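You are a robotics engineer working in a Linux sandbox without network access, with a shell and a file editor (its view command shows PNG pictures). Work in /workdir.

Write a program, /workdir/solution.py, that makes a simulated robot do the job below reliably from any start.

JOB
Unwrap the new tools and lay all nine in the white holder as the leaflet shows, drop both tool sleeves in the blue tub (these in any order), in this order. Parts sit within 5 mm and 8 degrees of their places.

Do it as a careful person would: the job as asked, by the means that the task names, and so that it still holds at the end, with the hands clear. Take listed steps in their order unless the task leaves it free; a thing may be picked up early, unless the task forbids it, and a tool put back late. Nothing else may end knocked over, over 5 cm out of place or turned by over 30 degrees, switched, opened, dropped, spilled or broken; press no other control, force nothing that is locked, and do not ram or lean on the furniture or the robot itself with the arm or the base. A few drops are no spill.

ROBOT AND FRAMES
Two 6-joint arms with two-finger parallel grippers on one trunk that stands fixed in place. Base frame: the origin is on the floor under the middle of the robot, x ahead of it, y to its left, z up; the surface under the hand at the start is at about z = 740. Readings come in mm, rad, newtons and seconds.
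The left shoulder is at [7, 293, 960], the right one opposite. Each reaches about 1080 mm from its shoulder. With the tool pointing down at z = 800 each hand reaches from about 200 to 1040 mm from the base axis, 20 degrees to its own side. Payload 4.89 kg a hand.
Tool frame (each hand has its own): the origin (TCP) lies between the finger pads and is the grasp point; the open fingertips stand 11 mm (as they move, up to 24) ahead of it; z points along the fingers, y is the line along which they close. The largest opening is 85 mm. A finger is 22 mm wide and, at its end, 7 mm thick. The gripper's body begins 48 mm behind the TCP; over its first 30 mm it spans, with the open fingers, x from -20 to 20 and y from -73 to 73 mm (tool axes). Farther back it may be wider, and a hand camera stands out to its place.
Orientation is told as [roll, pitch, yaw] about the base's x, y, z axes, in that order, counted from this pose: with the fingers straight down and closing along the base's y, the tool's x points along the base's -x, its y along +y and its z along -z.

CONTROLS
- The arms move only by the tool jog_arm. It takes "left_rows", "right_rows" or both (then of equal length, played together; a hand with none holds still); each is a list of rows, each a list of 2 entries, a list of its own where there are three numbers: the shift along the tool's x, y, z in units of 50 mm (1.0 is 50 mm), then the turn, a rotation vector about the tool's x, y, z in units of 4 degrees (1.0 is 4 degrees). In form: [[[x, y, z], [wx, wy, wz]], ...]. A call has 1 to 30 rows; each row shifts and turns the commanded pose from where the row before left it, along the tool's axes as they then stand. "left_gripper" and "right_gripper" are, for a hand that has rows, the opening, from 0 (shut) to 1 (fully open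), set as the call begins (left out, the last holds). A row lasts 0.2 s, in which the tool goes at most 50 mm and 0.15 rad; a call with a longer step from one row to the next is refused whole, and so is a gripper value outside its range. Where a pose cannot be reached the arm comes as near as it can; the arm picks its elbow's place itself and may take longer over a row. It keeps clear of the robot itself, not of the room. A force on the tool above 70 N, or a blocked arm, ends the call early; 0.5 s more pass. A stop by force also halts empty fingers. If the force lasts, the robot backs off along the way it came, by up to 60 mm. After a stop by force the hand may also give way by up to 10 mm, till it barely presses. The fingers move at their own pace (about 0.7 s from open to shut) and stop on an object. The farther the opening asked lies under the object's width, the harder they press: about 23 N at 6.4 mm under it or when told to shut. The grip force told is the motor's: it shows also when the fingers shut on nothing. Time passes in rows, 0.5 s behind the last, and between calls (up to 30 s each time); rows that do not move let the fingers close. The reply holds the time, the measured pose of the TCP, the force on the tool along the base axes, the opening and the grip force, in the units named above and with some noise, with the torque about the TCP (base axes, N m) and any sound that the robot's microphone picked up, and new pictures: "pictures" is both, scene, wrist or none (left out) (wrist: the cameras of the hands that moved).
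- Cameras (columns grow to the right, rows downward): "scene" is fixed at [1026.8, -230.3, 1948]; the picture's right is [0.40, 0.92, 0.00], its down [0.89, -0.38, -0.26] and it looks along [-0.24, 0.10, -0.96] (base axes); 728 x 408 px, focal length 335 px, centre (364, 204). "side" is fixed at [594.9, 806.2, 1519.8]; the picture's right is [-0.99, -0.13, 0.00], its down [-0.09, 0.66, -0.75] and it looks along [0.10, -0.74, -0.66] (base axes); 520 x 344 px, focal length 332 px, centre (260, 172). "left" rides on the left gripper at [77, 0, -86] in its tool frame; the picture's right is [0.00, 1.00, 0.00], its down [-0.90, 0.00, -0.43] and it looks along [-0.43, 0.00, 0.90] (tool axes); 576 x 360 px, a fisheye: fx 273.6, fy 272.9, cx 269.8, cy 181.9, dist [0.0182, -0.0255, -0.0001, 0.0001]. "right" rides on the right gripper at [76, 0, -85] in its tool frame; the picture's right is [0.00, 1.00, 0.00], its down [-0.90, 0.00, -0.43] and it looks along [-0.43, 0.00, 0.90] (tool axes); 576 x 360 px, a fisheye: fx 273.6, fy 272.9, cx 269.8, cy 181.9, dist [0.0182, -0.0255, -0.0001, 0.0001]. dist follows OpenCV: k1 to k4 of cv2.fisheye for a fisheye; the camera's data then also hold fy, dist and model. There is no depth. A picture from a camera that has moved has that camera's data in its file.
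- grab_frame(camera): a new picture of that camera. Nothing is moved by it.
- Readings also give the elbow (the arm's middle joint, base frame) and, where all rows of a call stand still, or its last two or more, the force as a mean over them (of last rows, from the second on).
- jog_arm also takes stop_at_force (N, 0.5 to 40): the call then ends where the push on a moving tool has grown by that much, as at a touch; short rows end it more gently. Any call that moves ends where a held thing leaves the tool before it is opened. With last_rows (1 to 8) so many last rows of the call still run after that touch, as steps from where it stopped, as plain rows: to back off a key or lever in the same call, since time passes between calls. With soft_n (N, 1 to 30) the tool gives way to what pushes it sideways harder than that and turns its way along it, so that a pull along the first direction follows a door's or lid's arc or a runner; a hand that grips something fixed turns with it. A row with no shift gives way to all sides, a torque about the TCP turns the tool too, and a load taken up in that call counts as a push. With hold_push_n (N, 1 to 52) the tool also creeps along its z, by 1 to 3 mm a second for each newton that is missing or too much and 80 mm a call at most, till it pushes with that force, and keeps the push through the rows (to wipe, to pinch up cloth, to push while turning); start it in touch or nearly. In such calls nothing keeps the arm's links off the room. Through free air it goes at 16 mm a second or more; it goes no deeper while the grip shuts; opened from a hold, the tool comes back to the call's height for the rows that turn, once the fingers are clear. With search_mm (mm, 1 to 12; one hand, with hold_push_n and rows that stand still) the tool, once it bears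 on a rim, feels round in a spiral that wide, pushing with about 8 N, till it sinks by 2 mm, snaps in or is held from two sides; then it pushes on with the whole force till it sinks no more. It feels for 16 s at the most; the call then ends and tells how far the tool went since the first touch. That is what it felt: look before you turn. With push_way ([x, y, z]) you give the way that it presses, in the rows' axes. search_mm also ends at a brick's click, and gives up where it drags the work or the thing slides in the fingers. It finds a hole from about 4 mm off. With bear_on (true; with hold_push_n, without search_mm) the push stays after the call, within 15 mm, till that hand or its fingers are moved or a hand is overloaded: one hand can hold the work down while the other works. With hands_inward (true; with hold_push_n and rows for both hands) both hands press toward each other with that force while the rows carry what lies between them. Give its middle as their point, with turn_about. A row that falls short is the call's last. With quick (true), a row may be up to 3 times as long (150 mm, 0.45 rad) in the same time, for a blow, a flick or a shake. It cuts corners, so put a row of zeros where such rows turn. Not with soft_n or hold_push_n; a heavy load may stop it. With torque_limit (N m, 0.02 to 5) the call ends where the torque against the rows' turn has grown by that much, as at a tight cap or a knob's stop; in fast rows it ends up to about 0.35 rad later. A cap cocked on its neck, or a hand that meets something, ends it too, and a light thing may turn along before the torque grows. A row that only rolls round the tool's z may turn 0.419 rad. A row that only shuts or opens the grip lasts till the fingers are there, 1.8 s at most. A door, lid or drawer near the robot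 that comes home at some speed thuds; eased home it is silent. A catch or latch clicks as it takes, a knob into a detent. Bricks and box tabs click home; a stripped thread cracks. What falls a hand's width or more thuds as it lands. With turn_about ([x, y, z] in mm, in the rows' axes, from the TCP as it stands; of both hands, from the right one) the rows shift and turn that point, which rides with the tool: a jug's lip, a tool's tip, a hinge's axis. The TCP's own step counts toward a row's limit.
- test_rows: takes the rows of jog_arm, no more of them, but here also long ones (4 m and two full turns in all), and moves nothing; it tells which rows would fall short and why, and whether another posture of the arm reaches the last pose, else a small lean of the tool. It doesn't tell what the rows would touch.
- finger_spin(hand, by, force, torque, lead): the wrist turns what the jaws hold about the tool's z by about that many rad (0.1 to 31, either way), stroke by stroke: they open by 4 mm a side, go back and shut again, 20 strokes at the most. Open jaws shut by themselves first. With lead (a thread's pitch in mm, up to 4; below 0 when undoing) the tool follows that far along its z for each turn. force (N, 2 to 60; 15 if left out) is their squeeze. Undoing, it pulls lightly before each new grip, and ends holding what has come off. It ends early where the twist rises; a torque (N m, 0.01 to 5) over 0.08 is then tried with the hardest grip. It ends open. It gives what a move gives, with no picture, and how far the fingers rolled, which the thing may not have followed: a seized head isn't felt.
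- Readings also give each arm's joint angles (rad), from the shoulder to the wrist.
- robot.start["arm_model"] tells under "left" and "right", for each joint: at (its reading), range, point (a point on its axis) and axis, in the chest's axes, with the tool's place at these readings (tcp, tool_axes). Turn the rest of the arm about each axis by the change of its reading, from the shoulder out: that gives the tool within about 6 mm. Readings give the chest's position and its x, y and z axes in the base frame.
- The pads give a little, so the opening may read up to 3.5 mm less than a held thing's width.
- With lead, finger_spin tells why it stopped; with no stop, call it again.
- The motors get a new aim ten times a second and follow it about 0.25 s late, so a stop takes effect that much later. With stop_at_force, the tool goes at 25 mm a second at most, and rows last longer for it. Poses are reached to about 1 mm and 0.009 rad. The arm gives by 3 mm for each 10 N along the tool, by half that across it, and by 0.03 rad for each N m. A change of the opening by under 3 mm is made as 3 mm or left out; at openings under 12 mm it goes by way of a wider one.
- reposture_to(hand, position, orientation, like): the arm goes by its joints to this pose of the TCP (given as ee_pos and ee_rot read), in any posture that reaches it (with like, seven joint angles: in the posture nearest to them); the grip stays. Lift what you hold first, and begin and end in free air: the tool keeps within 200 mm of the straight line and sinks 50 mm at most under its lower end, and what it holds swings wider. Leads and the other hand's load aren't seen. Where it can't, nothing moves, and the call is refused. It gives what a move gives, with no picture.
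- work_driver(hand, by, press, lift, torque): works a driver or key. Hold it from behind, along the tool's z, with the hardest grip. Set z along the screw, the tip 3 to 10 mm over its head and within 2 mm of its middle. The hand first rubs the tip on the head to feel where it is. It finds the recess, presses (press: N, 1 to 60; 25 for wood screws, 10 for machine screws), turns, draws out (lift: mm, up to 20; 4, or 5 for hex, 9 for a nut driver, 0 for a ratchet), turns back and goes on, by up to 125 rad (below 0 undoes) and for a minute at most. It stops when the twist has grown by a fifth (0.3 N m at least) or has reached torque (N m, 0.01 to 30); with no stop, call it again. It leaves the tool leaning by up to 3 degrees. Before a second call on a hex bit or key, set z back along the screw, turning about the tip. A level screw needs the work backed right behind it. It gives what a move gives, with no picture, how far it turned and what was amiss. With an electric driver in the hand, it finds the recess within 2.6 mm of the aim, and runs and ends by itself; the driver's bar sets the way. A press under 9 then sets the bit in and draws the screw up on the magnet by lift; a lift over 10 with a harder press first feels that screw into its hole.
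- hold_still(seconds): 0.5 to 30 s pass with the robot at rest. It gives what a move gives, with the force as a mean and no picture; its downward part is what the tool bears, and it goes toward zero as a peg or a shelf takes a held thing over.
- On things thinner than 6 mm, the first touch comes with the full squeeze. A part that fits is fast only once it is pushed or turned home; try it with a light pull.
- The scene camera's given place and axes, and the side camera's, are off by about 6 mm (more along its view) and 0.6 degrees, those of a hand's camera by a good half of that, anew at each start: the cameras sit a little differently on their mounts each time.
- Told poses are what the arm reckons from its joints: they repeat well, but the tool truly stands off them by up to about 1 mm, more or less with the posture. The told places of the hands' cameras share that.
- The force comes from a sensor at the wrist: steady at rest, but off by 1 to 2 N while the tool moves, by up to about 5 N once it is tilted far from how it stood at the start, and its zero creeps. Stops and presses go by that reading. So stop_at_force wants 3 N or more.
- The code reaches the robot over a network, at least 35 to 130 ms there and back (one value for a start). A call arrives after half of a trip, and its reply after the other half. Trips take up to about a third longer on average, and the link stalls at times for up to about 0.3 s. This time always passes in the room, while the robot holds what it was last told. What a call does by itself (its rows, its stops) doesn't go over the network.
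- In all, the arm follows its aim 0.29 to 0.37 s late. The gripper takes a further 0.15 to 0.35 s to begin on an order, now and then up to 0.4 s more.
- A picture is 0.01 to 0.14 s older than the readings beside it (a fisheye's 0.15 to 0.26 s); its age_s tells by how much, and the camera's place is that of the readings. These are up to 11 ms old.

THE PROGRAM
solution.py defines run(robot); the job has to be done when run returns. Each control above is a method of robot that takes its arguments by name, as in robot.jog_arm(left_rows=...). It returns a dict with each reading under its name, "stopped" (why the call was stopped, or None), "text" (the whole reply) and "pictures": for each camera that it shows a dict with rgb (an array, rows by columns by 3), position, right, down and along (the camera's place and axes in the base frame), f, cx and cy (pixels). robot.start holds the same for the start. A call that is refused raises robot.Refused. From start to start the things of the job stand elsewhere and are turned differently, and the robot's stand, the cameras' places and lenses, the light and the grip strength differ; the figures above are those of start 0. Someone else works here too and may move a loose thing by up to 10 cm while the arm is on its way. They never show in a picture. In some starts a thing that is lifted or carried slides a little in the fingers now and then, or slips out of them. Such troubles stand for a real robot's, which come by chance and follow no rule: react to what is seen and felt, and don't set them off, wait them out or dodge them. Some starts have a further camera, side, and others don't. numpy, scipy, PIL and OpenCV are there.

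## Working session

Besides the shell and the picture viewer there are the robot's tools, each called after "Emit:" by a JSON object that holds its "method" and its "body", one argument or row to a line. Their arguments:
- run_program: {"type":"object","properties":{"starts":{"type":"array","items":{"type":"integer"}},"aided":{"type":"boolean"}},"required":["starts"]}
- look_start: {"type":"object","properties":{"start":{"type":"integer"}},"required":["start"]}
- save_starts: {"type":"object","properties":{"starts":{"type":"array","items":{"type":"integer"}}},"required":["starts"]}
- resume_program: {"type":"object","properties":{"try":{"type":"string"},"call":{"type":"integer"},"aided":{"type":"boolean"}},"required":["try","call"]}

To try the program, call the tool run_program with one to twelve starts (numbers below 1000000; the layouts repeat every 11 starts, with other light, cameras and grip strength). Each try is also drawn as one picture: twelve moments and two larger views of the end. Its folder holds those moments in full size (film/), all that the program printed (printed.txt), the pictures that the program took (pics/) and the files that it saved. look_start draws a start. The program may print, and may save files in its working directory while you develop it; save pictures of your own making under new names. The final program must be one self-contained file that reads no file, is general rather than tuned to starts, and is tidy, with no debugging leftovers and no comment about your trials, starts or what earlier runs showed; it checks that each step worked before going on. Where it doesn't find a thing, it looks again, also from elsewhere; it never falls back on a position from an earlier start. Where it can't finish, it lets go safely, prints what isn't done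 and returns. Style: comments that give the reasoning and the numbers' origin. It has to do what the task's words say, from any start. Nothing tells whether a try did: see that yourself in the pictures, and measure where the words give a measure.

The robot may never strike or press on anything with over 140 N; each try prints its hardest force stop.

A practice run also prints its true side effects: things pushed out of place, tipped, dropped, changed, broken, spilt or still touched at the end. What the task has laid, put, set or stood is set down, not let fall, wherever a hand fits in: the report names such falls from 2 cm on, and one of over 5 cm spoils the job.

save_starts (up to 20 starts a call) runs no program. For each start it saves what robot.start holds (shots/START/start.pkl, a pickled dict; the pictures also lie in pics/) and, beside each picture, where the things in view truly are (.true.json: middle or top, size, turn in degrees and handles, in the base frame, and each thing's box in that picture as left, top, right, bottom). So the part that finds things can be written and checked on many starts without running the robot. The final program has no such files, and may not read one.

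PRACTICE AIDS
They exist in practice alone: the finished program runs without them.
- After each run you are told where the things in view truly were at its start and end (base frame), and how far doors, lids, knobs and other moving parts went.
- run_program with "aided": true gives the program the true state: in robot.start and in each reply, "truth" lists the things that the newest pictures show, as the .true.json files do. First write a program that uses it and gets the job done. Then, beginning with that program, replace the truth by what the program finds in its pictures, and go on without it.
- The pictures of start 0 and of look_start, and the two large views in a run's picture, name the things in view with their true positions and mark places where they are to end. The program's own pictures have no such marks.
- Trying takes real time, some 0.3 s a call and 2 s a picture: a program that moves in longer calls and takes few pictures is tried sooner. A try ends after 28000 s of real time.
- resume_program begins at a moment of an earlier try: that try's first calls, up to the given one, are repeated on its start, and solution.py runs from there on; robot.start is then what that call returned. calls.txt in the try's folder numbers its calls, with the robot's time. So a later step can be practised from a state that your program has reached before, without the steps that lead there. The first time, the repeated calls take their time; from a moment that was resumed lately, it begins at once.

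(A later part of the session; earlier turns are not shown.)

```bash
cd /workdir && cat src/10_core.py src/20_view.py src/30_holder.py
```

```text
"""Unwrap two tools, lay nine tools in the white holder, then drop both sleeves in the blue tub.

Everything is found with the two wrist cameras. The holder is screwed down, so it doubles as a
calibration target for them. Each part is found by its colour and outline, looked at again just
before the grip, measured in the hand, set down by touch and measured once more in its place.

Lengths are in mm and angles in degrees. A pose is [x, y, z, roll, pitch, yaw] in the base frame.
"""
import math
from contextlib import suppress
from dataclasses import dataclass
from functools import cache
from itertools import islice, product

import cv2
import numpy as np
from numpy.lib.stride_tricks import sliding_window_view
from scipy.ndimage import map_coordinates, maximum_filter1d
from scipy.optimize import least_squares
from scipy.spatial.transform import Rotation

# ----------------------------------------------------------------------------------------------
# Geometry
# ----------------------------------------------------------------------------------------------

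DOWN = np.diag([-1.0, 1.0, -1.0])  # the tool's axes at roll = pitch = yaw = 0
UP = np.array([0.0, 0.0, 1.0])


def pose(position, yaw=0.0, pitch=0.0, roll=0.0):
    return np.array([*position, roll, pitch, yaw], float)


def axes(p):
    return Rotation.from_euler('xyz', p[3:], degrees=True).as_matrix()


def apply(p, points):
    """Points given in the frame of pose p, in the base frame."""
    return np.asarray(points, float) @ axes(p).T + p[:3]


def local(p, points):
    return (np.asarray(points, float) - p[:3]) @ axes(p)


def from_axes(position, matrix, yaw_near):
    """The pose with these axes, its yaw counted on from yaw_near without a jump of 360."""
    roll, pitch, yaw = Rotation.from_matrix(matrix).as_euler('xyz', degrees=True)
    return pose(position, yaw_near + wrap(yaw - yaw_near), pitch, roll)


def compose(p, q):
    """Pose q, given in the frame of pose p, in the base frame."""
    return from_axes(apply(p, q[:3]), axes(p) @ axes(q), p[5] + q[5])


def inverse(p):
    return from_axes(local(p, np.zeros(3)), axes(p).T, -p[5])


def level(p):
    return pose(p[:3], p[5])


def raised(p, height):
    return p + [0, 0, height, 0, 0, 0]


def wrap(angle, period=360.0):
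    return (angle + period / 2) % period - period / 2


def heading(yaw):
    return np.array([math.cos(math.radians(yaw)), math.sin(math.radians(yaw)), 0.0])


def bearing(vector):
    return math.degrees(math.atan2(vector[1], vector[0]))


def apart(a, b):
    """Distance as seen from above."""
    return math.hypot(a[0] - b[0], a[1] - b[1])


def ramp(value, zero, one):
    return np.clip((value - zero) / (one - zero), 0, 1)


def blur(image, sigma):
    return cv2.GaussianBlur(image, (0, 0), sigma)


def block(xs, ys, zs):
    return np.array([(x, y, z) for x in xs for y in ys for z in zs], float)


def fingertip(opening):
    """How far the fingertips stand ahead of the TCP. They swing on 57 mm links, which gives the
    stated 11 mm when open and just under 25 mm when shut."""
    return math.sqrt(57.15 ** 2 - (opening / 2 - 4.9) ** 2) - 32.04


def gripper_blocks(opening):
    """The gripper as convex blocks in the tool frame: pad, finger and links of each side, palm."""
    tip, half = fingertip(opening), opening / 2
    blocks = [block((-20, 20), (-40, 40), (-100, -60))]
    for s in (-1, 1):
        root = block((-11, 11), (s * half, s * (half + 15)), [tip - 38])
        knuckle = block((-12, 12), (s * half, s * (half + 31)), (tip - 46, tip - 60))
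        blocks += [np.vstack([block((-11, 11), (s * half, s * (half + 7)), [tip]), root]),
                   np.vstack([root, knuckle]),
                   np.vstack([knuckle, block((-20, 20), (s * 5, s * 60), [-85])])]
    return blocks


# ----------------------------------------------------------------------------------------------
# Pictures
# ----------------------------------------------------------------------------------------------

# Hue and saturation of the coloured things once the holder's plate is taken as white, and how far
# the hue may stray: about half of the way to the next colour in the room.
COLOURS = {'red': (32, 0.8, 11), 'orange': (52, 1.1, 12), 'cream': (71, 0.17, 9),
           'yellow': (78, 0.5, 14), 'bristle': (70, 0.3, 30), 'green': (165, 0.58, 22),
           'teal': (-150, 0.36, 20), 'blue': (-109, 0.8, 20), 'tub': (-109, 0.42, 18)}


class View:
    """One wrist picture with its camera, corrected by `fix` (3 shifts, 3 turns, camera axes)."""

    def __init__(self, picture, tool, opening, fix, white):
        self.picture, self.tool = picture, tool
        self.rgb = blur(picture['rgb'].astype(np.float32), 0.6) / white.astype(np.float32)
        self.grey = self.rgb.mean(2)
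        self.maps = {}
        self.correct(fix)
        # Usable are the pixels inside the lens's circle that the gripper doesn't cover.
        free = np.zeros(self.grey.shape, np.uint8)
        centre = (round(picture['cx']), round(picture['cy']))
        cv2.circle(free, centre, round(1.03 * picture['f']), 1, -1)
        for corners in gripper_blocks(opening):
            pixels = self.project(apply(tool, corners @ DOWN))
            cv2.fillConvexPoly(free, cv2.convexHull(pixels.round().astype(np.int32)), 0)
        self.free = cv2.erode(free, np.ones((5, 5), np.uint8), borderValue=0).astype(np.float32)

    def correct(self, fix):
        told = np.stack([self.picture[k] for k in ('right', 'down', 'along')], 1)
        told = Rotation.from_matrix(told).as_matrix()  # the told axes are rounded
        self.origin = self.picture['position'] + told @ fix[:3]
        self.axes = told @ Rotation.from_rotvec(fix[3:], degrees=True).as_matrix()

    def project(self, points):
        """Pixels (column, row) of base-frame points, by OpenCV's fisheye model."""
        c = self.picture
        x, y, z = np.moveaxis((points - self.origin) @ self.axes, -1, 0)
        radius = np.hypot(x, y) + 1e-9
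        angle = np.arctan2(radius, z)
        # Beyond 1.3 rad, well outside the picture, the polynomial would fold back.
        bend = np.polyval([*c['dist'][::-1], 1], np.minimum(angle, 1.3) ** 2)
        scale = angle * bend / radius
        return np.stack([c['cx'] + c['f'] * x * scale, c['cy'] + c['fy'] * y * scale], -1)

    def sample(self, image, pixels):
        return map_coordinates(image, [pixels[..., 1], pixels[..., 0]], order=1, mode='nearest')

    def strength(self, name):
        """How much each pixel looks like a colour or material, from 0 to 1."""
        if name not in self.maps:
            if name in COLOURS:
                self.maps[name] = self.colour(*COLOURS[name])
            else:
                self.maps[name] = getattr(self, name)()
        return self.maps[name]

    def colour(self, hue, saturation, tolerance):
        red, green, blue = np.moveaxis(self.rgb / (self.grey + 8)[..., None], -1, 0)
        a, b = 0.866 * (red - green), (red + green) / 2 - blue
        c, s, _ = heading(hue)
        along, across = a * c + b * s, abs(b * c - a * s)
        allowed = 0.03 + np.maximum(along, 0) * math.tan(math.radians(tolerance))
        match = ramp(along / saturation, 0.2, 0.8) * ramp(across / allowed, 1.3, 0.7)
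        return match.astype(np.float32)

    def slopes(self):
        level = np.log(self.grey + 15)
        return cv2.Sobel(level, cv2.CV_32F, 1, 0) / 8, cv2.Sobel(level, cv2.CV_32F, 0, 1) / 8

    def steel(self):
        """Polished steel has no colour of its own, but is bordered and crossed by hard edges."""
        return ramp(np.hypot(*self.slopes()), 0.03, 0.09)

    def scrub(self):
        """A vegetable brush from close by, even in the hand's shadow: a teal base, or bristle
        tips that are speckled in every direction (a wall or an edge changes in only one)."""
        x, y = self.slopes()
        xx, xy, yy = blur(x * x, 2), blur(x * y, 2), blur(y * y, 2)
        weakest = np.sqrt(np.maximum((xx + yy) / 2 - np.hypot((xx - yy) / 2, xy), 0))
        return np.maximum(ramp(weakest, 0.008, 0.024), self.strength('teal'))

    def tips(self):
        """A vegetable brush's beige top is redder than its base, its pocket and the table. This
        is a level without a zero, of use only as a difference; dark specks are closed first."""
        red = cv2.morphologyEx(self.rgb[..., 0], cv2.MORPH_CLOSE, np.ones((3, 3)))
        return 2 * np.log(red + 15)

    def film(self):
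        """A sleeve is colourless and, even in shade, over 1.5 times as bright as the table,
        which makes up the darker part of a picture's colourless pixels."""
        red, _, blue = np.moveaxis(self.rgb, -1, 0)
        level, colourless = np.minimum(red, blue), abs(red - blue) < 0.18 * self.grey
        table = np.percentile(level[(self.free > 0) & colourless], 40)
        return ramp(level / table, 1.25, 1.5) * ramp((red - blue) / (self.grey + 1), 0.25, 0.12)

    def overhead(self, image, points):
        """A picture's values at a grid of base-frame points, and where they are really seen."""
        pixels = self.project(points).astype(np.float32)
        seen = cv2.remap(self.free, pixels, None, cv2.INTER_LINEAR) > 0.99
        return cv2.remap(image, pixels, None, cv2.INTER_LINEAR), seen

    def profiles(self, image, pixels, normals, offsets):
        """The image along short lines through pixels, and whether each line is wholly seen."""
        lines = pixels[:, None] + normals[:, None] * offsets[..., None]
        return self.sample(image, lines), self.sample(self.free, lines).min(1) > 0.99


def grid(frame, xs, ys, step):
    """Base-frame points of a level grid over the ranges xs, ys of a frame; rows run along x."""
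    x, y = np.meshgrid(np.arange(*xs, step), np.arange(*ys, step), indexing='ij')
    return apply(frame, np.stack([x, y, 0 * x], -1))


# ----------------------------------------------------------------------------------------------
# The holder. Its frame lies in the middle of the plate's top face, x ahead and y to the left.
# Its sizes were measured in close pictures.
# ----------------------------------------------------------------------------------------------

PLATE = (136.0, 279.0)  # half length, half width
PLATE_THICKNESS = 10.0
RINGS = [(65.2, 224.2, 45.0), (65.2, 128.2, 45.0), (65.2, 32.3, 45.0), (69.2, -53.6, 24.5)]
POCKET_WALL_Y, POCKET_DIVIDER_X = -217.3, 44.5
WALL_HEIGHT = 7.0  # of rings and pockets


def holder_marks():
    """Points on the holder's dark walls (ridges) and on the plate's edge, with their normals."""
    marks = []
    middle = WALL_HEIGHT / 2  # a wall's outline is centred on this height from any side
    for x, y, radius in RINGS:
        for angle in range(0, 360, 10 if radius > 30 else 20):
            c, s, _ = heading(angle)
            if abs(s) < 0.88:  # where two rings meet they can't be told apart
                marks.append((x + radius * c, y + radius * s, middle, c, s, 0, True))
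    for x in (-115, -100, -85, -70, -25, -10, 10, 25, 100, 110, 120):
        marks.append((x, POCKET_WALL_Y, middle, 0, 1, 0, True))
    for s in (-1, 1):
        marks += [(s * POCKET_DIVIDER_X, y, middle, 1, 0, 0, True) for y in (-234, -244, -254)]
        marks += [(s * PLATE[0], y, 0, s, 0, 0, False) for y in range(-180, 251, 20)]
    marks += [(x, PLATE[1], 0, 0, 1, 0, False) for x in range(-110, 111, 20)]
    marks = np.array(marks, float)
    return marks[:, :3], marks[:, 3:6], marks[:, 6] > 0


def search_holder(views, height):
    """The holder's rough pose and a score up to 1, by matching a drawing of it from above."""
    step = 4.0
    points = grid(pose((0, 0, height)), (250, 1250), (-750, 850), step)

    def contrast(image):  # keeps walls and edges, drops the lighting
        return np.tanh((blur(image, 1.0) - blur(image, 4.0)) / 0.12)

    total, count = 0, 0
    for view in views:
        grey, seen = view.overhead(view.grey, points)
        seen = cv2.erode(seen.astype(np.float32), np.ones((7, 7)))
        total, count = total + contrast(np.log(grey + 5)) * seen, count + seen
    scene = (total / np.maximum(count, 1)).astype(np.float32)

    sheet = grid(pose((0, 0, 0)), (-200, 201), (-340, 341), step)
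    best = (None, 0.0)
    for yaw in np.arange(-15, 15.1, 1.5):
        x, y, _ = np.moveaxis(local(pose((0, 0, 0), yaw), sheet), -1, 0)
        wall = np.min([abs(np.hypot(x - cx, y - cy) - r) for cx, cy, r in RINGS]
                      + [abs(y - POCKET_WALL_Y)], 0)
        drawing = ((abs(x) < PLATE[0]) & (abs(y) < PLATE[1])) * ramp(wall, 0, 5)
        match = cv2.matchTemplate(scene, contrast(drawing.astype(np.float32)), cv2.TM_CCORR_NORMED)
        _, score, _, (column, row) = cv2.minMaxLoc(match)
        if score > best[1]:
            centre = points[row + sheet.shape[0] // 2, column + sheet.shape[1] // 2]
            best = (pose(centre, yaw), score)
    return best


def measure_marks(view, holder, slack):
    """Finds the holder's marks within `slack` mm of where they should be in a view. Returns their
    indices, the pixels found and the picture directions along which they were measured."""
    points, normals, ridge = holder_marks()
    points, normals = apply(holder, points), normals @ axes(holder).T
    pixels = view.project(points)
    tangent = view.project(points + np.cross(normals, UP)) - pixels
    across = tangent[:, ::-1] * [1, -1] / (np.linalg.norm(tangent, axis=1)[:, None] + 1e-9)
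    scale = ((view.project(points + normals) - pixels) * across).sum(1)
    across *= np.sign(scale)[:, None]
    wall = 4 * view.picture['f'] / np.linalg.norm(points - view.origin, axis=1)
    reach = slack * abs(scale) + wall + 2
    along = np.linspace(-1, 1, 61)
    grey, seen = view.profiles(view.grey + 1, pixels, across, reach[:, None] * along)
    first, last = grey[:, :5].mean(1)[:, None], grey[:, -5:].mean(1)[:, None]

    # A wall is a dark band between two stretches of equally bright plate.
    shade = grey / (first + (last - first) * (along + 1) / 2)
    dark = ramp(shade, 0.82, 0.62)
    wall_at = (dark * along).sum(1) / (dark.sum(1) + 1e-9)
    is_wall = (shade.min(1) < 0.7) & (abs(np.log(first / last)[:, 0]) < 0.35)
    # An edge is a step down to the table; only edges whose side face is hidden are sharp.
    bright = ramp((grey - last) / np.maximum(first - last, 1), 0.3, 0.7)
    edge_at = bright.mean(1) * 2 - 1
    is_edge = (last < 0.7 * first)[:, 0] & (((points - view.origin) * normals).sum(1) > 5)

    found = np.flatnonzero(seen & np.where(ridge, is_wall, is_edge))
    pixels = pixels + across * (np.where(ridge, wall_at, edge_at) * reach)[:, None]
    return found, pixels[found], across[found]


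def fit_holder(views, holder, fix, slacks):
    """Fits the holder's place and the camera's correction together; views with the hand turned
    tell the two apart. Returns both and the number of marks that agree within a pixel."""
    points = holder_marks()[0]
    spread = np.array([4, 4, 6, 0.5, 0.5, 0.5])  # how far a wrist camera sits off, as stated
    state = np.r_[holder[[0, 1, 5]], fix]

    def unpack(state):
        for view in views:
            view.correct(state[3:])
        return pose((state[0], state[1], holder[2]), state[2])

    for slack in slacks:
        found = [measure_marks(view, unpack(state), slack) for view in views]

        def misses(state):
            marks = apply(unpack(state), points)
            return np.concatenate([((view.project(marks[i]) - pixels) * across).sum(1)
                                   for view, (i, pixels, across) in zip(views, found)]
                                  + [0.5 * state[3:] / spread])

        state = least_squares(misses, state, loss='soft_l1', f_scale=0.5, max_nfev=12).x
    return unpack(state), state[3:], int((abs(misses(state)[:-6]) < 1).sum())


def plate_colour(views, holder):
    """The camera's colour cast, from the bare strip down the middle of the white plate."""
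    strip = grid(holder, (-40, 11), (-80, 260), 10.0)
    colours = [rgb[seen] for rgb, seen in (view.overhead(view.rgb, strip) for view in views)]
    colours = np.vstack(colours) + 1
    return np.median(colours / colours.mean(1, keepdims=True), 0)
```

```bash
cd /workdir && cat src/40_parts.py src/45_sleeves.py src/50_arm.py
```

```text
# ----------------------------------------------------------------------------------------------
# The parts. A part's frame lies in the middle of its box, with x from the handle to the head.
# Shapes were measured in close pictures; each is a list of (look, corners of a convex piece).
# A piece without a look is not measured: a ferrule mirrors the room, a brush's head is ragged.
# ----------------------------------------------------------------------------------------------

@dataclass
class Kind:
    shape: list
    size: tuple          # length, width, height
    rest: tuple          # the height of its middle over the table, and its pitch, as it lies there
    period: int = 360    # the turn after which it looks the same
    mark: tuple = None   # a piece whose colour must show too, lest something else be taken for it
    shaded: list = None  # its shape in the hand's shadow, where that needs another look
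    grip: tuple = ()     # where the fingertips end on it (x, z)
    width: float = 0     # what the fingers read there
    opening: float = 0   # the opening with which they come down


def oval(x, z, length, width, count=24):
    angle = np.linspace(0, 2 * math.pi, count, endpoint=False)
    return np.stack([x + length * np.cos(angle), width * np.sin(angle), z + 0 * angle], 1)


def loft(look, sections):
    return [(look, np.vstack(pair)) for pair in zip(sections, sections[1:])]


def flat(look, thickness, sections):
    """A flat bar through sections given as (x, half width) or (x, half width, height)."""
    return loft(look, [block([x], (-y, y), sum(z) + np.array([-0.5, 0.5]) * thickness)
                       for x, y, *z in sections])


def pot_brush(colour):
    handle = [oval(0, x, radius, radius, 16)[:, ::-1] for x, radius in
              ((-86, 8.9), (-60, 9.6), (-30, 9.1), (0, 8.4), (20, 7.7), (25, 5))]
    head = np.vstack([oval(62.5, -13, 34, 34), oval(62.5, 0, 41, 41), oval(62.5, 13, 34, 34)])
    return Kind(loft(colour, handle) + [(None, head)], (205, 80, 33), (14, -4),
                mark=('bristle', head), grip=(0, -11), width=18, opening=42)


def basting_brush(colour):
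    handle = ((-73.6, 3), (-69, 7.1), (-62, 9.4), (-52, 10.4), (-35, 9), (-20, 7.4), (-6, 7.8),
              (-1, 10), (6, 17), (12, 21), (26, 21))
    ferrule = flat(None, 12, ((26, 21.5), (44, 21.5)))
    bristles = flat('yellow', 9, ((44, 20.6), (76, 20.6)))
    return Kind(flat(colour, 7, handle) + ferrule + bristles, (147, 43, 12), (6, 0),
                mark=bristles[0], grip=(-18, -4.5), width=19.7, opening=36)


def ladle():
    handle = ((-104, 3, 18.5), (-100, 6.8, 18.5), (-90, 10.3, 18), (-60, 9.5, 15), (-30, 7, 11.5),
              (0, 5.3, 6), (30, 5.2, 1), (49, 8.7, -3))
    bowl = [oval(75.5, z, radius, radius) for z, radius in ((-1, 29.2), (-11, 23), (-19, 10))]
    return Kind(flat('steel', 3, handle) + [('steel', np.vstack(bowl))], (212, 56, 40), (6, -13),
                grip=(0, -4), width=16, opening=36)


def vegetable_brush():
    top = oval(0, 12, 35.3, 22.4)
    whole = np.vstack([oval(0, -9, 37, 25), oval(0, -1, 39, 24), oval(0, 14, 37, 24)])
    # The fingertips stay 8.5 mm over its underside, clear of a pocket's 7 mm walls.
    return Kind([('tips', top)], (77, 48, 24), (12, 0), 180, mark=('teal', whole),
                shaded=[('scrub', whole)], grip=(0, -3.5), width=46.4, opening=62)


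def tub():
    def rim(z, length, width):
        return np.vstack([oval(0, z, 14, 14, 12) + corner for corner in
                          block((14 - length, length - 14), (14 - width, width - 14), [0])])
    outer = np.vstack([rim(42, 133.5, 70), rim(-37.5, 133.5, 66)])
    ends = [outer[outer[:, 0] * side > 0] for side in (-1, 1)]
    # The middle is cut into short pieces, since a fisheye bends long edges.
    middle = [np.vstack([block([x], (-70, 70), [42]), block([x], (-66, 66), [-37.5])])
              for x in np.linspace(-119, 119, 7)]
    return Kind(loft('tub', [ends[0], *middle, ends[1]]), (270, 140, 75), (37.5, 0), 180)


POT_BRUSHES = ('orange pot brush', 'blue pot brush', 'green pot brush')
BASTING_BRUSHES = ('red basting brush', 'cream basting brush')
VEGETABLE_BRUSHES = ('vegetable brush 1', 'vegetable brush 2', 'vegetable brush 3')
SLEEVES = {'long sleeve': ('ladle',), 'short sleeve': BASTING_BRUSHES}  # and what each can hold
KINDS = {
    **{name: pot_brush(name.split()[0]) for name in POT_BRUSHES},
    **{name: basting_brush(name.split()[0]) for name in BASTING_BRUSHES},
    **dict.fromkeys(VEGETABLE_BRUSHES, vegetable_brush()),
    'ladle': ladle(),
    'tub': tub(),
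    'long sleeve': Kind([], (240, 78, 44), (10, 0)),  # these bend, and so have no fixed shape
    'short sleeve': Kind([], (178, 59, 44), (10, 0)),
}

# Where the leaflet shows each part, in its order: the part's middle in the holder's frame. Heads
# are centred in their rings, the other brushes between their stops and walls.
PLACES = {
    **{name: (x - 62.5, y, 16) for name, (x, y, _) in zip(POT_BRUSHES, RINGS)},
    'ladle': (-7.3, RINGS[3][1], 20.5),
    **{name: (27.2, y, 13) for name, y in zip(BASTING_BRUSHES, (-120, -181))},
    **{name: (x, -245.5, 12) for name, x in zip(VEGETABLE_BRUSHES, (89, 0, -89))},
}


# ----------------------------------------------------------------------------------------------
# Finding a part: a rough search from above, then a fit of its outline
# ----------------------------------------------------------------------------------------------

STEP = 2.0  # of the search's grid


def mosaic(views, look, area):
    """A look over a grid of points, less its usual level, as a mean of all views that see it."""
    total, count = np.zeros(area.shape[:2]), 0
    for view in views:
        values, seen = view.overhead(view.strength(look), area)
        if seen.any():
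            total, count = total + (values - np.median(values[seen])) * seen, count + seen
    return (total / np.maximum(count, 1)).astype(np.float32)


def contrast_kernel(pieces, turned, half, rim):
    """Weights that give the mean inside the pieces less the mean of a band, `rim` cells wide,
    round them."""
    inside = np.zeros((2 * half + 1,) * 2, np.uint8)
    for corners in pieces:
        cells = (apply(turned, corners)[:, 1::-1] / STEP + half) * 16
        cv2.fillConvexPoly(inside, cv2.convexHull(cells.astype(np.int32)), 1, shift=4)
    disc = cv2.getStructuringElement(cv2.MORPH_ELLIPSE, (3, 3))
    band = cv2.dilate(inside, disc, iterations=2 + rim) - cv2.dilate(inside, disc, iterations=2)
    return (inside / inside.sum() - band / band.sum()).astype(np.float32)


def search(views, kind, area):
    """Rough poses of a kind of part as (score, pose), best first. `area` is a grid of points."""
    look = kind.shape[0][0]
    layers = [(mosaic(views, look, area), [corners for own, corners in kind.shape if own == look])]
    if kind.mark:
        layers.append((mosaic(views, kind.mark[0], area), [kind.mark[1]]))
    rim = 25 if kind.size[2] > 60 else 3  # seen from the side, a high thing covers more table
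    half = math.ceil(math.hypot(*kind.size[:2]) / 2 / STEP) + rim + 3
    frame_yaw = bearing(area[1, 0] - area[0, 0])
    best, yaws = np.zeros(area.shape[:2], np.float32), np.zeros(area.shape[:2])
    for yaw in range(0, kind.period, 5):
        turned = pose((0, 0, 0), yaw - frame_yaw, kind.rest[1])
        score, *mark = (cv2.filter2D(scene, -1, contrast_kernel(pieces, turned, half, rim),
                                     borderType=cv2.BORDER_CONSTANT) for scene, pieces in layers)
        if mark:  # a vegetable brush shows just a sliver of its base
            score = score * ramp(mark[0], 0.005, 0.03) * (0.7 + 0.3 * mark[0])
        yaws[score > best] = yaw
        best = np.maximum(best, score)
    found = []
    while len(found) < 8 and best.max() > 0.2:
        row, column = np.unravel_index(best.argmax(), best.shape)
        found.append((float(best.max()), pose(area[row, column], yaws[row, column], kind.rest[1])))
        cv2.circle(best, (int(column), int(row)), round(0.8 * kind.size[1] / STEP), 0, -1)
    return found


def outline(view, shape, at, look):
    """Points every 4 pixels along the outline of a shape's pieces with one look: where they lie
    on the part, and their outward directions in the picture."""
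    hulls, cover = [], np.zeros(view.grey.shape, np.uint8)
    for own, corners in shape:
        pixels = view.project(apply(at, corners)).astype(np.float32)
        order = cv2.convexHull(pixels, returnPoints=False)[:, 0]
        cv2.fillConvexPoly(cover, (pixels[order] * 16).astype(np.int32), 1, shift=4)
        if own == look:
            hulls.append((corners[order], pixels[order]))
    points, normals, cover = [], [], cover.astype(np.float32)
    for corners, pixels in hulls:
        sides = np.roll(pixels, -1, 0) - pixels
        lengths = np.linalg.norm(sides, axis=1) + 1e-6
        ends = np.cumsum(lengths)
        marks = np.arange(0, ends[-1], 4.0)
        i = np.searchsorted(ends, marks)
        share = (1 - (ends[i] - marks) / lengths[i])[:, None]
        outward = (sides[:, ::-1] * [1, -1] / lengths[:, None])[i]
        keep = view.sample(cover, pixels[i] + share * sides[i] + 2.5 * outward) < 0.5
        points.append((corners[i] + share * (np.roll(corners, -1, 0) - corners)[i])[keep])
        normals.append(outward[keep])
    return np.vstack(points), np.vstack(normals)


def outer_peak(rows):
    """For each entry, the highest entry of its row that lies five or more steps farther out."""
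    highest = np.maximum.accumulate(rows[:, ::-1], 1)[:, ::-1]
    return np.pad(highest[:, 5:], ((0, 0), (0, 5)))


def measure_outline(view, shape, at, look, slack):
    """Looks for the part's edge within `slack` mm of each outline point. Returns the points, the
    pixels and directions of the edges found, and how many points were in sight at all."""
    points, normals = outline(view, shape, at, look)
    pixels = view.project(apply(at, points))
    reach = max(2.0, slack * view.picture['f'] / np.linalg.norm(at[:3] - view.origin))
    offsets = np.arange(-reach - 3, reach + 3.1, 0.5)
    image = 2 * np.log(view.grey + 15) if look == 'steel' else view.strength(look)
    values, seen = view.profiles(image, pixels, normals, offsets[None])
    means = sliding_window_view(values, 5, axis=1).mean(2)
    fall, where = means[:, :-6] - means[:, 6:], offsets[5:-5]
    if look == 'steel':  # of its many edges, bright or dark, the outermost is the outline
        fall = abs(fall) / (1 + 10 * (outer_peak(abs(fall)) > 0.4))
    best = (fall * (1 - 0.3 * abs(where) / reach)).argmax(1).clip(1, len(where) - 2)
    before, peak, after = (fall[np.arange(len(best)), best + k] for k in (-1, 0, 1))
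    curve = np.minimum(before - 2 * peak + after, -1e-3)
    shift = where[best] + 0.25 * np.clip((before - after) / curve, -2, 2)
    found = seen & (peak > 0.25)
    return points[found], (pixels + normals * shift[:, None])[found], normals[found], seen.sum()


def fit(views, shape, guess, spread, slack):
    """Fits a shape's outline to the views. `spread` tells how far it may be off the guess: along,
    across, up, in roll, pitch and yaw. Returns the pose, and the share of the outline in sight
    that agrees within 1.5 pixels (a glimpse of under 40 points counts as 40)."""
    looks = sorted({look for look, _ in shape if look})
    state, spread, frame = np.zeros(6), np.array(spread, float), axes(level(guess))

    def unpack(state):
        change = state * spread
        return guess + np.r_[frame @ change[:3], change[3:]]

    for limit in (slack, slack, slack / 2, min(slack, 2.5), min(slack, 2.0)):
        found = [(view, *measure_outline(view, shape, unpack(state), look, limit))
                 for view in views for look in looks]

        def misses(state):
            at = unpack(state)
            return np.concatenate([((view.project(apply(at, points)) - pixels) * normals).sum(1)
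                                   for view, points, pixels, normals, _ in found])

        def costs(shifted):
            """Stray edges count for little. The rest err together with the shape and the light,
            so however many there are, they weigh as much as 30 separate ones."""
            pixels = misses(shifted - 1) / (limit / 2)
            soft = np.sign(pixels) * np.sqrt(np.log1p(pixels ** 2) * 30 / max(30, len(pixels)))
            return np.r_[soft * limit / 2, shifted - 1]

        # The solver's first step is as long as its starting point, so that must not be near 0.
        state = least_squares(costs, state + 1, max_nfev=10).x - 1
    agree = (abs(misses(state)) < 1.5).sum()
    return unpack(state), agree / max(40, sum(in_sight for *_, in_sight in found))


# ----------------------------------------------------------------------------------------------
# The sleeves. Their frame lies halfway along them, with x from the closed tip to the mouth.
# ----------------------------------------------------------------------------------------------

def film_patches(views, area, allowed):
    """The pose and length of each patch of film that is a fifth of a flat sleeve or larger."""
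    film = ((mosaic(views, 'film', area) > 0.6) & allowed).astype(np.uint8)
    count, labels = cv2.connectedComponents(cv2.morphologyEx(film, cv2.MORPH_OPEN, np.ones((2, 2))))
    for points in (area[labels == label] for label in range(1, count)):
        if len(points) * STEP ** 2 > 1500:
            offsets = points - points.mean(0)
            axis = np.linalg.svd(offsets, full_matrices=False)[2][0]
            along = offsets @ axis
            middle = (along.min() + along.max()) / 2  # the centroid lies nearer to the wide mouth
            yield (pose(points[abs(along - middle) < 8].mean(0), bearing(-middle * axis)),
                   np.ptp(along))


def film_end(view, frame, half_width):
    """The film that reaches to about a frame's origin from behind, as points (x, y) in it."""
    area = grid(frame, (-45, 30), (-half_width, half_width + 1), 1.0)
    film, seen = view.overhead(view.strength('film'), area)
    _, labels = cv2.connectedComponents((film * seen > 0.5).astype(np.uint8))
    behind = labels[:15][labels[:15] > 0]
    if len(behind) < 60:
        raise Trouble('the end of the sleeve is not where it was seen')
    return local(frame, area[labels == np.bincount(behind).argmax()])[:, :2]


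def find_tip(view, kind, at):
    """Where to pinch the closed tip: 6 mm in, since the tool's handle begins 21 mm in at the
    earliest and a finger is 11 mm wide to either side."""
    frame = compose(at, pose((-kind.size[0] / 2, 0, -6), 180))
    x, y = film_end(view, frame, 40).T
    return pose(apply(frame, (x.max() - 6, y[x > x.max() - 14].mean(), 0)), at[5])


def snag_side(view, kind, at):
    """The side (1 left, -1 right, 0 neither) on which bristles poke through the film behind the
    mouth, while none show in the mouth itself. Such a brush comes along with its sleeve."""
    mouth = compose(at, pose((kind.size[0] / 2, 0, -4)))

    def yellow(xs, ys):
        values, seen = view.overhead(view.strength('yellow'), grid(mouth, xs, ys, 1.0))
        return (values * seen).sum()

    left, right = yellow((-40, 5), (20, 42)), yellow((-40, 5), (-42, -20))
    if max(left, right) < 15 or yellow((0, 25), (-15, 15)) > 100:  # in square mm
        return 0
    return 1 if left > right else -1


def find_corner(view, kind, at, side):
    """Where to pinch a corner of the mouth: on its very end, so as to miss the brush inside."""
    frame = compose(at, pose((kind.size[0] / 2, 0, -6)))
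    x, y = (film_end(view, frame, 45) * [1, side]).T
    edge = np.percentile(y[x > x.max() - 30], 99)
    return pose(apply(frame, (x[y > edge - 12].max() + 2, side * (edge - 3), 0)), at[5])


def film_at_tub(view, at, holder):
    """The film seen within the tub's rim, and that joined to it beyond the rim, as points."""
    length, width, height = KINDS['tub'].size
    rim = raised(at, height / 2)
    area = grid(rim, (-length, length), (-width - 60, width + 60), STEP)
    film, seen = view.overhead(view.strength('film'), area)
    x, y, _ = np.moveaxis(abs(local(rim, area)), -1, 0)
    beyond = np.maximum(x - length / 2, y - width / 2)
    # The white plate may lie right beside the tub, and must not be taken for film.
    ray = area - view.origin
    below = local(holder, area + ray * ((holder[2] - rim[2]) / ray[..., 2:]))
    plate = (abs(below[..., :2]) < np.add(PLATE, 12)).all(-1) & (beyond > 0)
    _, labels = cv2.connectedComponents(((film * seen > 0.5) & ~plate).astype(np.uint8))
    joined = np.isin(labels, labels[beyond < -8]) & (labels > 0)
    return area[joined & (beyond < 0)], area[joined & (beyond > 6)]


# ----------------------------------------------------------------------------------------------
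# An arm
# ----------------------------------------------------------------------------------------------

class Trouble(Exception):
    """A step did not work. The caller frees the hand, looks again and tries anew."""


class Missing(Trouble):
    """A thing was not seen from anywhere, so that trying again is of no use."""


class Arm:
    # From arm_model: the tool's length, the wrist's middle link and its offset from the arm's
    # plane. The two long links add up to 817 mm; 805 leaves the elbow slightly bent.
    TOOL, WRIST, OFFSET, SPAN = 242.0, 100.0, 127.0, 805.0
    TURN = 170.0  # the last joint's range is 175 degrees either way

    def __init__(self, robot, side):
        self.robot, self.side = robot, side
        self.sign = 1 if side == 'left' else -1
        self.shoulder = (np.array(robot.start['chest position'])
                         + robot.start['arm_model'][side]['point'][0])
        self.fix, self.white = np.zeros(6), np.ones(3)
        self.holder = None  # as this arm measures it; the two arms' reckonings differ a little
        self.shut = False
        self.read(robot.start)

    def read(self, reply):
        """Keeps the readings. The yaw counts whole turns as the wrist does, so that a move
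        between two poses never winds it past its stop."""
        joints = reply[f'{self.side}_joint angles']
        wound = self.sign * math.degrees(joints[-1] - joints[0])
        roll, pitch, yaw = np.degrees(reply[f'{self.side}_ee_rot'])
        self.pose = pose(reply[f'{self.side}_ee_pos'], wound + wrap(yaw - wound), pitch, roll)
        self.width = reply[f'{self.side}_width']
        return reply

    @property
    def table(self):
        return self.holder[2] - PLATE_THICKNESS

    def stretch(self, tool):
        """For a tool pose: the distance that the two long links span, the arm's bearing, and
        the last joint's angle."""
        ahead, left, back = axes(tool).T
        wrist = tool[:3] + self.TOOL * back - self.shoulder
        aside = math.asin(min(1, self.OFFSET / math.hypot(*wrist[:2])))
        swing = bearing(wrist) + self.sign * math.degrees(aside)
        normal = heading(swing + 90)
        link = np.cross(normal, back)
        link *= self.WRIST / np.linalg.norm(link)
        span = np.linalg.norm(wrist - link + self.sign * self.OFFSET * normal)
        twist = bearing((link @ ahead, -link @ left))
        return span, swing, tool[5] - swing + wrap(twist - tool[5] + swing)

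    def reaches(self, tool):
        span, _, twist = self.stretch(tool)
        return span <= self.SPAN and abs(twist) <= self.TURN

    def drawn_in(self, tool):
        """The pose, moved toward the shoulder as far as the arm needs to reach it."""
        inward = np.r_[heading(bearing(self.shoulder - tool[:3])), 0, 0, 0]
        while self.stretch(tool)[0] > self.SPAN and apart(tool, self.shoulder) > 400:
            tool = tool + 4 * inward
        return tool

    def aimed(self, target, distance):
        """The tool pose `distance` short of a target, leant outward as far as the reach asks."""
        axis = heading(self.stretch(target)[1] - 90)
        for angle in range(0, 62, 2):
            leant = Rotation.from_rotvec(angle * axis, degrees=True).as_matrix() @ axes(target)
            tool = from_axes(target[:3] + distance * leant[:, 2], leant, target[5])
            if self.stretch(tool)[0] <= self.SPAN:
                break
        return tool

    def wound(self, tool, period=360, limit=180):
        """The pose with that yaw, of those `period` apart, which winds the wrist least."""
        swing = self.stretch(tool)[1]
        return np.r_[tool[:5], swing + np.clip(wrap(tool[5] - swing, period), -limit, limit)]

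    def jog(self, rows, opening, **options):
        if opening is not None:
            options[f'{self.side}_gripper'] = min(opening / 85, 1.0)
            self.shut = opening == 0
        return self.read(self.robot.jog_arm(**{f'{self.side}_rows': rows}, **options))['stopped']

    def rows(self, targets, step):
        """Straight lines through the targets, in rows of at most `step` mm and 7.5 degrees."""
        rows, start = [], self.pose
        for target in targets:
            change = target - start
            count = math.ceil(max(np.linalg.norm(change[:3]) / step,
                                  np.linalg.norm(change[3:]) / 7.5, 1))
            frames = [axes(start + change * i / count) @ DOWN for i in range(count + 1)]
            for before, after in zip(frames, frames[1:]):
                turn = Rotation.from_matrix(before.T @ after).as_rotvec(degrees=True)
                rows.append([(change[:3] @ before / count / 50).tolist(), (turn / 4).tolist()])
            start = target
        return rows

    def move(self, *targets, opening=None, step=40.0):
        rows = self.rows(targets, step)
        for first in range(0, len(rows), 30):
            stopped = self.jog(rows[first:first + 30], opening)
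            if stopped:
                raise Trouble(f'the {self.side} arm stopped: {stopped}')

    def feel(self, *targets, force=4.0):
        """Goes slowly through the poses, or until a touch. Returns how much of the way is left."""
        rows = self.rows(targets, 4.5)
        for first in range(0, len(rows), 30):
            if self.jog(rows[first:first + 30], None, stop_at_force=force):
                break
        return np.linalg.norm(self.pose[:3] - targets[-1][:3])

    def grip(self, opening):
        self.jog([[[0, 0, 0], [0, 0, 0]]], opening)

    def travel(self, target, opening=None):
        """Goes up, across and down. 130 mm over the table, the fingers clear the tub's rim."""
        height = max(self.table + 130, target[2])
        up, across = raised(self.pose, height - self.pose[2]), raised(target, height - target[2])
        ways = ([up] if height > self.pose[2] + 3 else []) + [across]
        ways += [target] if height > target[2] else []
        self.move(*map(self.drawn_in, ways), opening=opening)

    def look(self):
        """A picture lags by up to 0.26 s, so the arm first rests for longer than that."""
        self.read(self.robot.hold_still(seconds=0.5))
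        return self.view(self.robot.grab_frame(camera=self.side))

    def view(self, reply):
        return View(reply['pictures'][self.side], self.pose, self.width, self.fix, self.white)
```

```bash
cd /workdir && cat src/60_plan.py
```

```text
# ----------------------------------------------------------------------------------------------
# Planning grips and ways. An obstacle is a box: (pose of its top's middle, length, width).
# ----------------------------------------------------------------------------------------------

def bounds(frame, points):
    """The box round points that are given in a level frame."""
    low, high = np.min(points, 0), np.max(points, 0)
    return compose(frame, pose((*(low + high)[:2] / 2, high[2]))), *(high - low)[:2]


def boxes_of(name, at):
    """A tool is one box for its handle and one for its head, all else a single box."""
    kind, frame = KINDS[name], level(at)
    if name not in PLACES:
        return [bounds(frame, np.outer((-0.5, 0.5), kind.size))]
    pieces = [local(frame, apply(at, corners)) for _, corners in kind.shaded or kind.shape]
    groups = ([piece for piece in pieces if (np.ptp(piece[:, 1]) > 25) == wide] for wide in (0, 1))
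    return [bounds(frame, np.vstack(group)) for group in groups if group]


def fixtures(holder):
    """What stands fixed at the holder, by ranges of x and y and a height."""
    zones = [((-136, 136), (-279, 279), 0),  # plate
             ((-136, 136), (-277, -215), WALL_HEIGHT), ((18, 113), (-80, 272), WALL_HEIGHT),
             ((-65, -52), (15, 241), 22), ((-67, -61), (-71, -36), 42),  # handles' cradles
             ((-36, -23), (-196, -105), 15), ((54, 67), (-208, -93), 15),  # basting brushes'
             ((-55, -50), (-192, -109), 17), ((104, 109), (-192, -109), 17),  # and their stops
             ((250, 450), (55, 485), 25), ((282, 482), (55, 485), 260)]  # leaflet, leaning back
    return [bounds(holder, block(xs, ys, [height])) for xs, ys, height in zones]


def on_free_top(holder, points, margin=0.0):
    """Which points lie over the work table, or over the side table short of the bin on it, and
    not over the leaflet. The edges were measured from the holder, which is screwed to the table."""
    x, y, _ = np.moveaxis(local(holder, points), -1, 0)
    table = (x < 600 - margin) & (abs(y) < 610 - margin)
    side_table = (x < 70 - margin) & (-1150 < y) & (y < -615 - margin)
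    leaflet = (x > 250 - margin) & (abs(y - 270) < 215 + margin)
    return (x > margin - 180) & (table | side_table) & ~leaflet


def over_plate(holder, points, margin=0.0):
    return (abs(local(holder, points)[..., :2]) < np.add(PLATE, margin)).all(-1)


def over_boxes(points, boxes, margin):
    return headroom(points[..., None, :] * [1, 1, 0], boxes, margin) > 0


def headroom(points, boxes, margin):
    """How far a cloud of points (or each of several) must rise to clear all boxes by a margin."""
    rise = np.full(points.shape[:-1], -np.inf)
    for top, length, width in boxes:
        x, y, z = np.moveaxis(local(top, points), -1, 0)
        over = (abs(x) < length / 2 + margin) & (abs(y) < width / 2 + margin)
        rise = np.maximum(rise, np.where(over, margin - z, -np.inf))
    return rise.max(-1)


def cloud(pieces):
    """Points all over convex pieces: their corners, and points on the lines between them."""
    share = np.linspace(0, 0.5, 3)[:, None, None, None]
    points = np.vstack([(c * share + c[:, None] * (1 - share)).reshape(-1, 3) for c in pieces])
    return points[np.unique((points / 4).round(), axis=0, return_index=True)[1]]


@cache
def hand_cloud(opening):
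    """The gripper with its camera and wrist, in the frame of the tool's pose."""
    camera, wrist = block((55, 102), (-24, 24), (-115, -68)), block(*[(-45, 45)] * 2, (-260, -100))
    return cloud(gripper_blocks(opening) + [camera, wrist]) @ DOWN


@cache
def part_cloud(name):
    kind = KINDS[name]
    return cloud([corners[::1 + len(corners) // 25] for _, corners in kind.shaded or kind.shape])


@dataclass
class Grip:
    tool: np.ndarray  # the tool's pose as the fingers close
    width: float
    opening: float


def grip_at(arm, kind, at, turn=0, pitch=0, roll=0, along=0, rise=0):
    """A grip with the hand turned from the part's direction, leant, and shifted along it and up.
    At a turn of 90 degrees it spans the part's length. The fingertips stay 1.2 mm off the table."""
    width, opening = (kind.width, kind.opening) if turn % 180 == 0 else (kind.size[0] - 1.5, 85)
    tips = apply(at, (kind.grip[0] + along, 0, 0)) + (kind.grip[1] + rise) * UP
    tool = arm.wound(pose(tips, at[5] + turn, pitch, roll))
    tool = compose(tool, pose(fingertip(width) * UP))
    lowest = min(apply(tool, hand_cloud(w))[:, 2].min() for w in (width, opening))
    return Grip(raised(tool, max(0, arm.table + 1.2 - lowest)), width, opening)


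def is_free(arm, tool, opening, boxes, margin=4.0):
    """Whether the hand fits in there, and can reach it and rise from it."""
    return (arm.reaches(tool) and arm.reaches(raised(tool, 50))
            and headroom(apply(tool, hand_cloud(opening)), boxes, margin) <= 0)


def upright_grip(arm, kind, at, boxes, margin=4.0):
    """The grip for laying a part in the holder: straight down, the camera over the handle."""
    grips = [grip_at(arm, kind, at, turn) for turn in range(0, 360, kind.period)]
    grips = [grip for grip in grips if is_free(arm, grip.tool, grip.opening, boxes, margin)]
    return min(grips, key=lambda grip: abs(grip.tool[5]), default=None)


def other_grips(arm, kind, at, boxes):
    """Grips for a part that is out of reach, cramped or awkwardly turned, the plainest first.
    Pitch leaves the pads flat on the part and so counts for less than roll."""
    turns, shifts = ((0, 180, 90, 270), (0,)) if kind.size[0] < 80 else ((0, 180), (0, -20, -40))

    def cost(choice):
        turn, pitch, roll, along, rise = choice
        return (abs(pitch) + 3 * abs(roll) + turn % 180 / 4 + abs(wrap(at[5] + turn)) / 20
                - along / 2 + 3 * rise)

    boxes = [(top, *size) for top, *size in boxes if apart(top, at) < 300 + max(size) / 2]
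    choices = product(turns, range(-64, 65, 8), range(-15, 16, 5), shifts, (0, 5))
    for choice in sorted(choices, key=cost):
        grip = grip_at(arm, kind, at, *choice)
        if is_free(arm, grip.tool, grip.opening, boxes, 3):
            yield grip


def free_spots(arm, name, at, boxes):
    """Places on the table near a part, from which it could be taken upright, the nearest first."""
    kind, steps = KINDS[name], range(-280, 281, 40)
    choices = product(steps, steps, (0, -45, 45))
    for x, y, turn in sorted(choices, key=lambda c: math.hypot(*c)):
        spot = pose((at[0] + x, at[1] + y, arm.table + kind.rest[0]), at[5] + turn, kind.rest[1])
        points = apply(spot, part_cloud(name))
        if on_free_top(arm.holder, points, 25).all() and not over_boxes(points, boxes, 18).any():
            grip = upright_grip(arm, kind, spot, boxes, 14)
            if grip and arm.stretch(grip.tool)[0] < arm.SPAN - 30:
                yield spot


def carry_way(arm, name, held, end, boxes):
    """Tool poses that carry a part to over the pose `end`. A part may slip out at any time, so it
    is kept low: 25 mm over the table, and higher only over higher
    things. Of a straight way and two round a corner, the lowest is taken."""
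    points = np.vstack([apply(held, part_cloud(name)), hand_cloud(round(arm.width))])
    start, ways = arm.pose, []
    for share in ((0.5, 0.5), (0, 1), (1, 0)):
        corner = start + (end - start) * np.r_[share, [0.5] * 4]
        way = np.vstack([np.linspace(a, b, 2 + int(max(apart(a, b) / 18, abs(a - b)[3:].max() / 6)))
                         [:-1] for a, b in ((start, corner), (corner, end))] + [end])
        clouds = np.array([apply(tool, points) for tool in way])
        heights = way[:, 2] + np.maximum(headroom(clouds, boxes, 9),
                                         arm.table + 25 - clouds[..., 2].min(1))
        way[:, 2] = maximum_filter1d(heights, 5)  # up early and down late: the arm cuts corners
        ways.append(way)
    return min(ways, key=lambda way: way[:, 2].max() + 0.5 * len(way))
```

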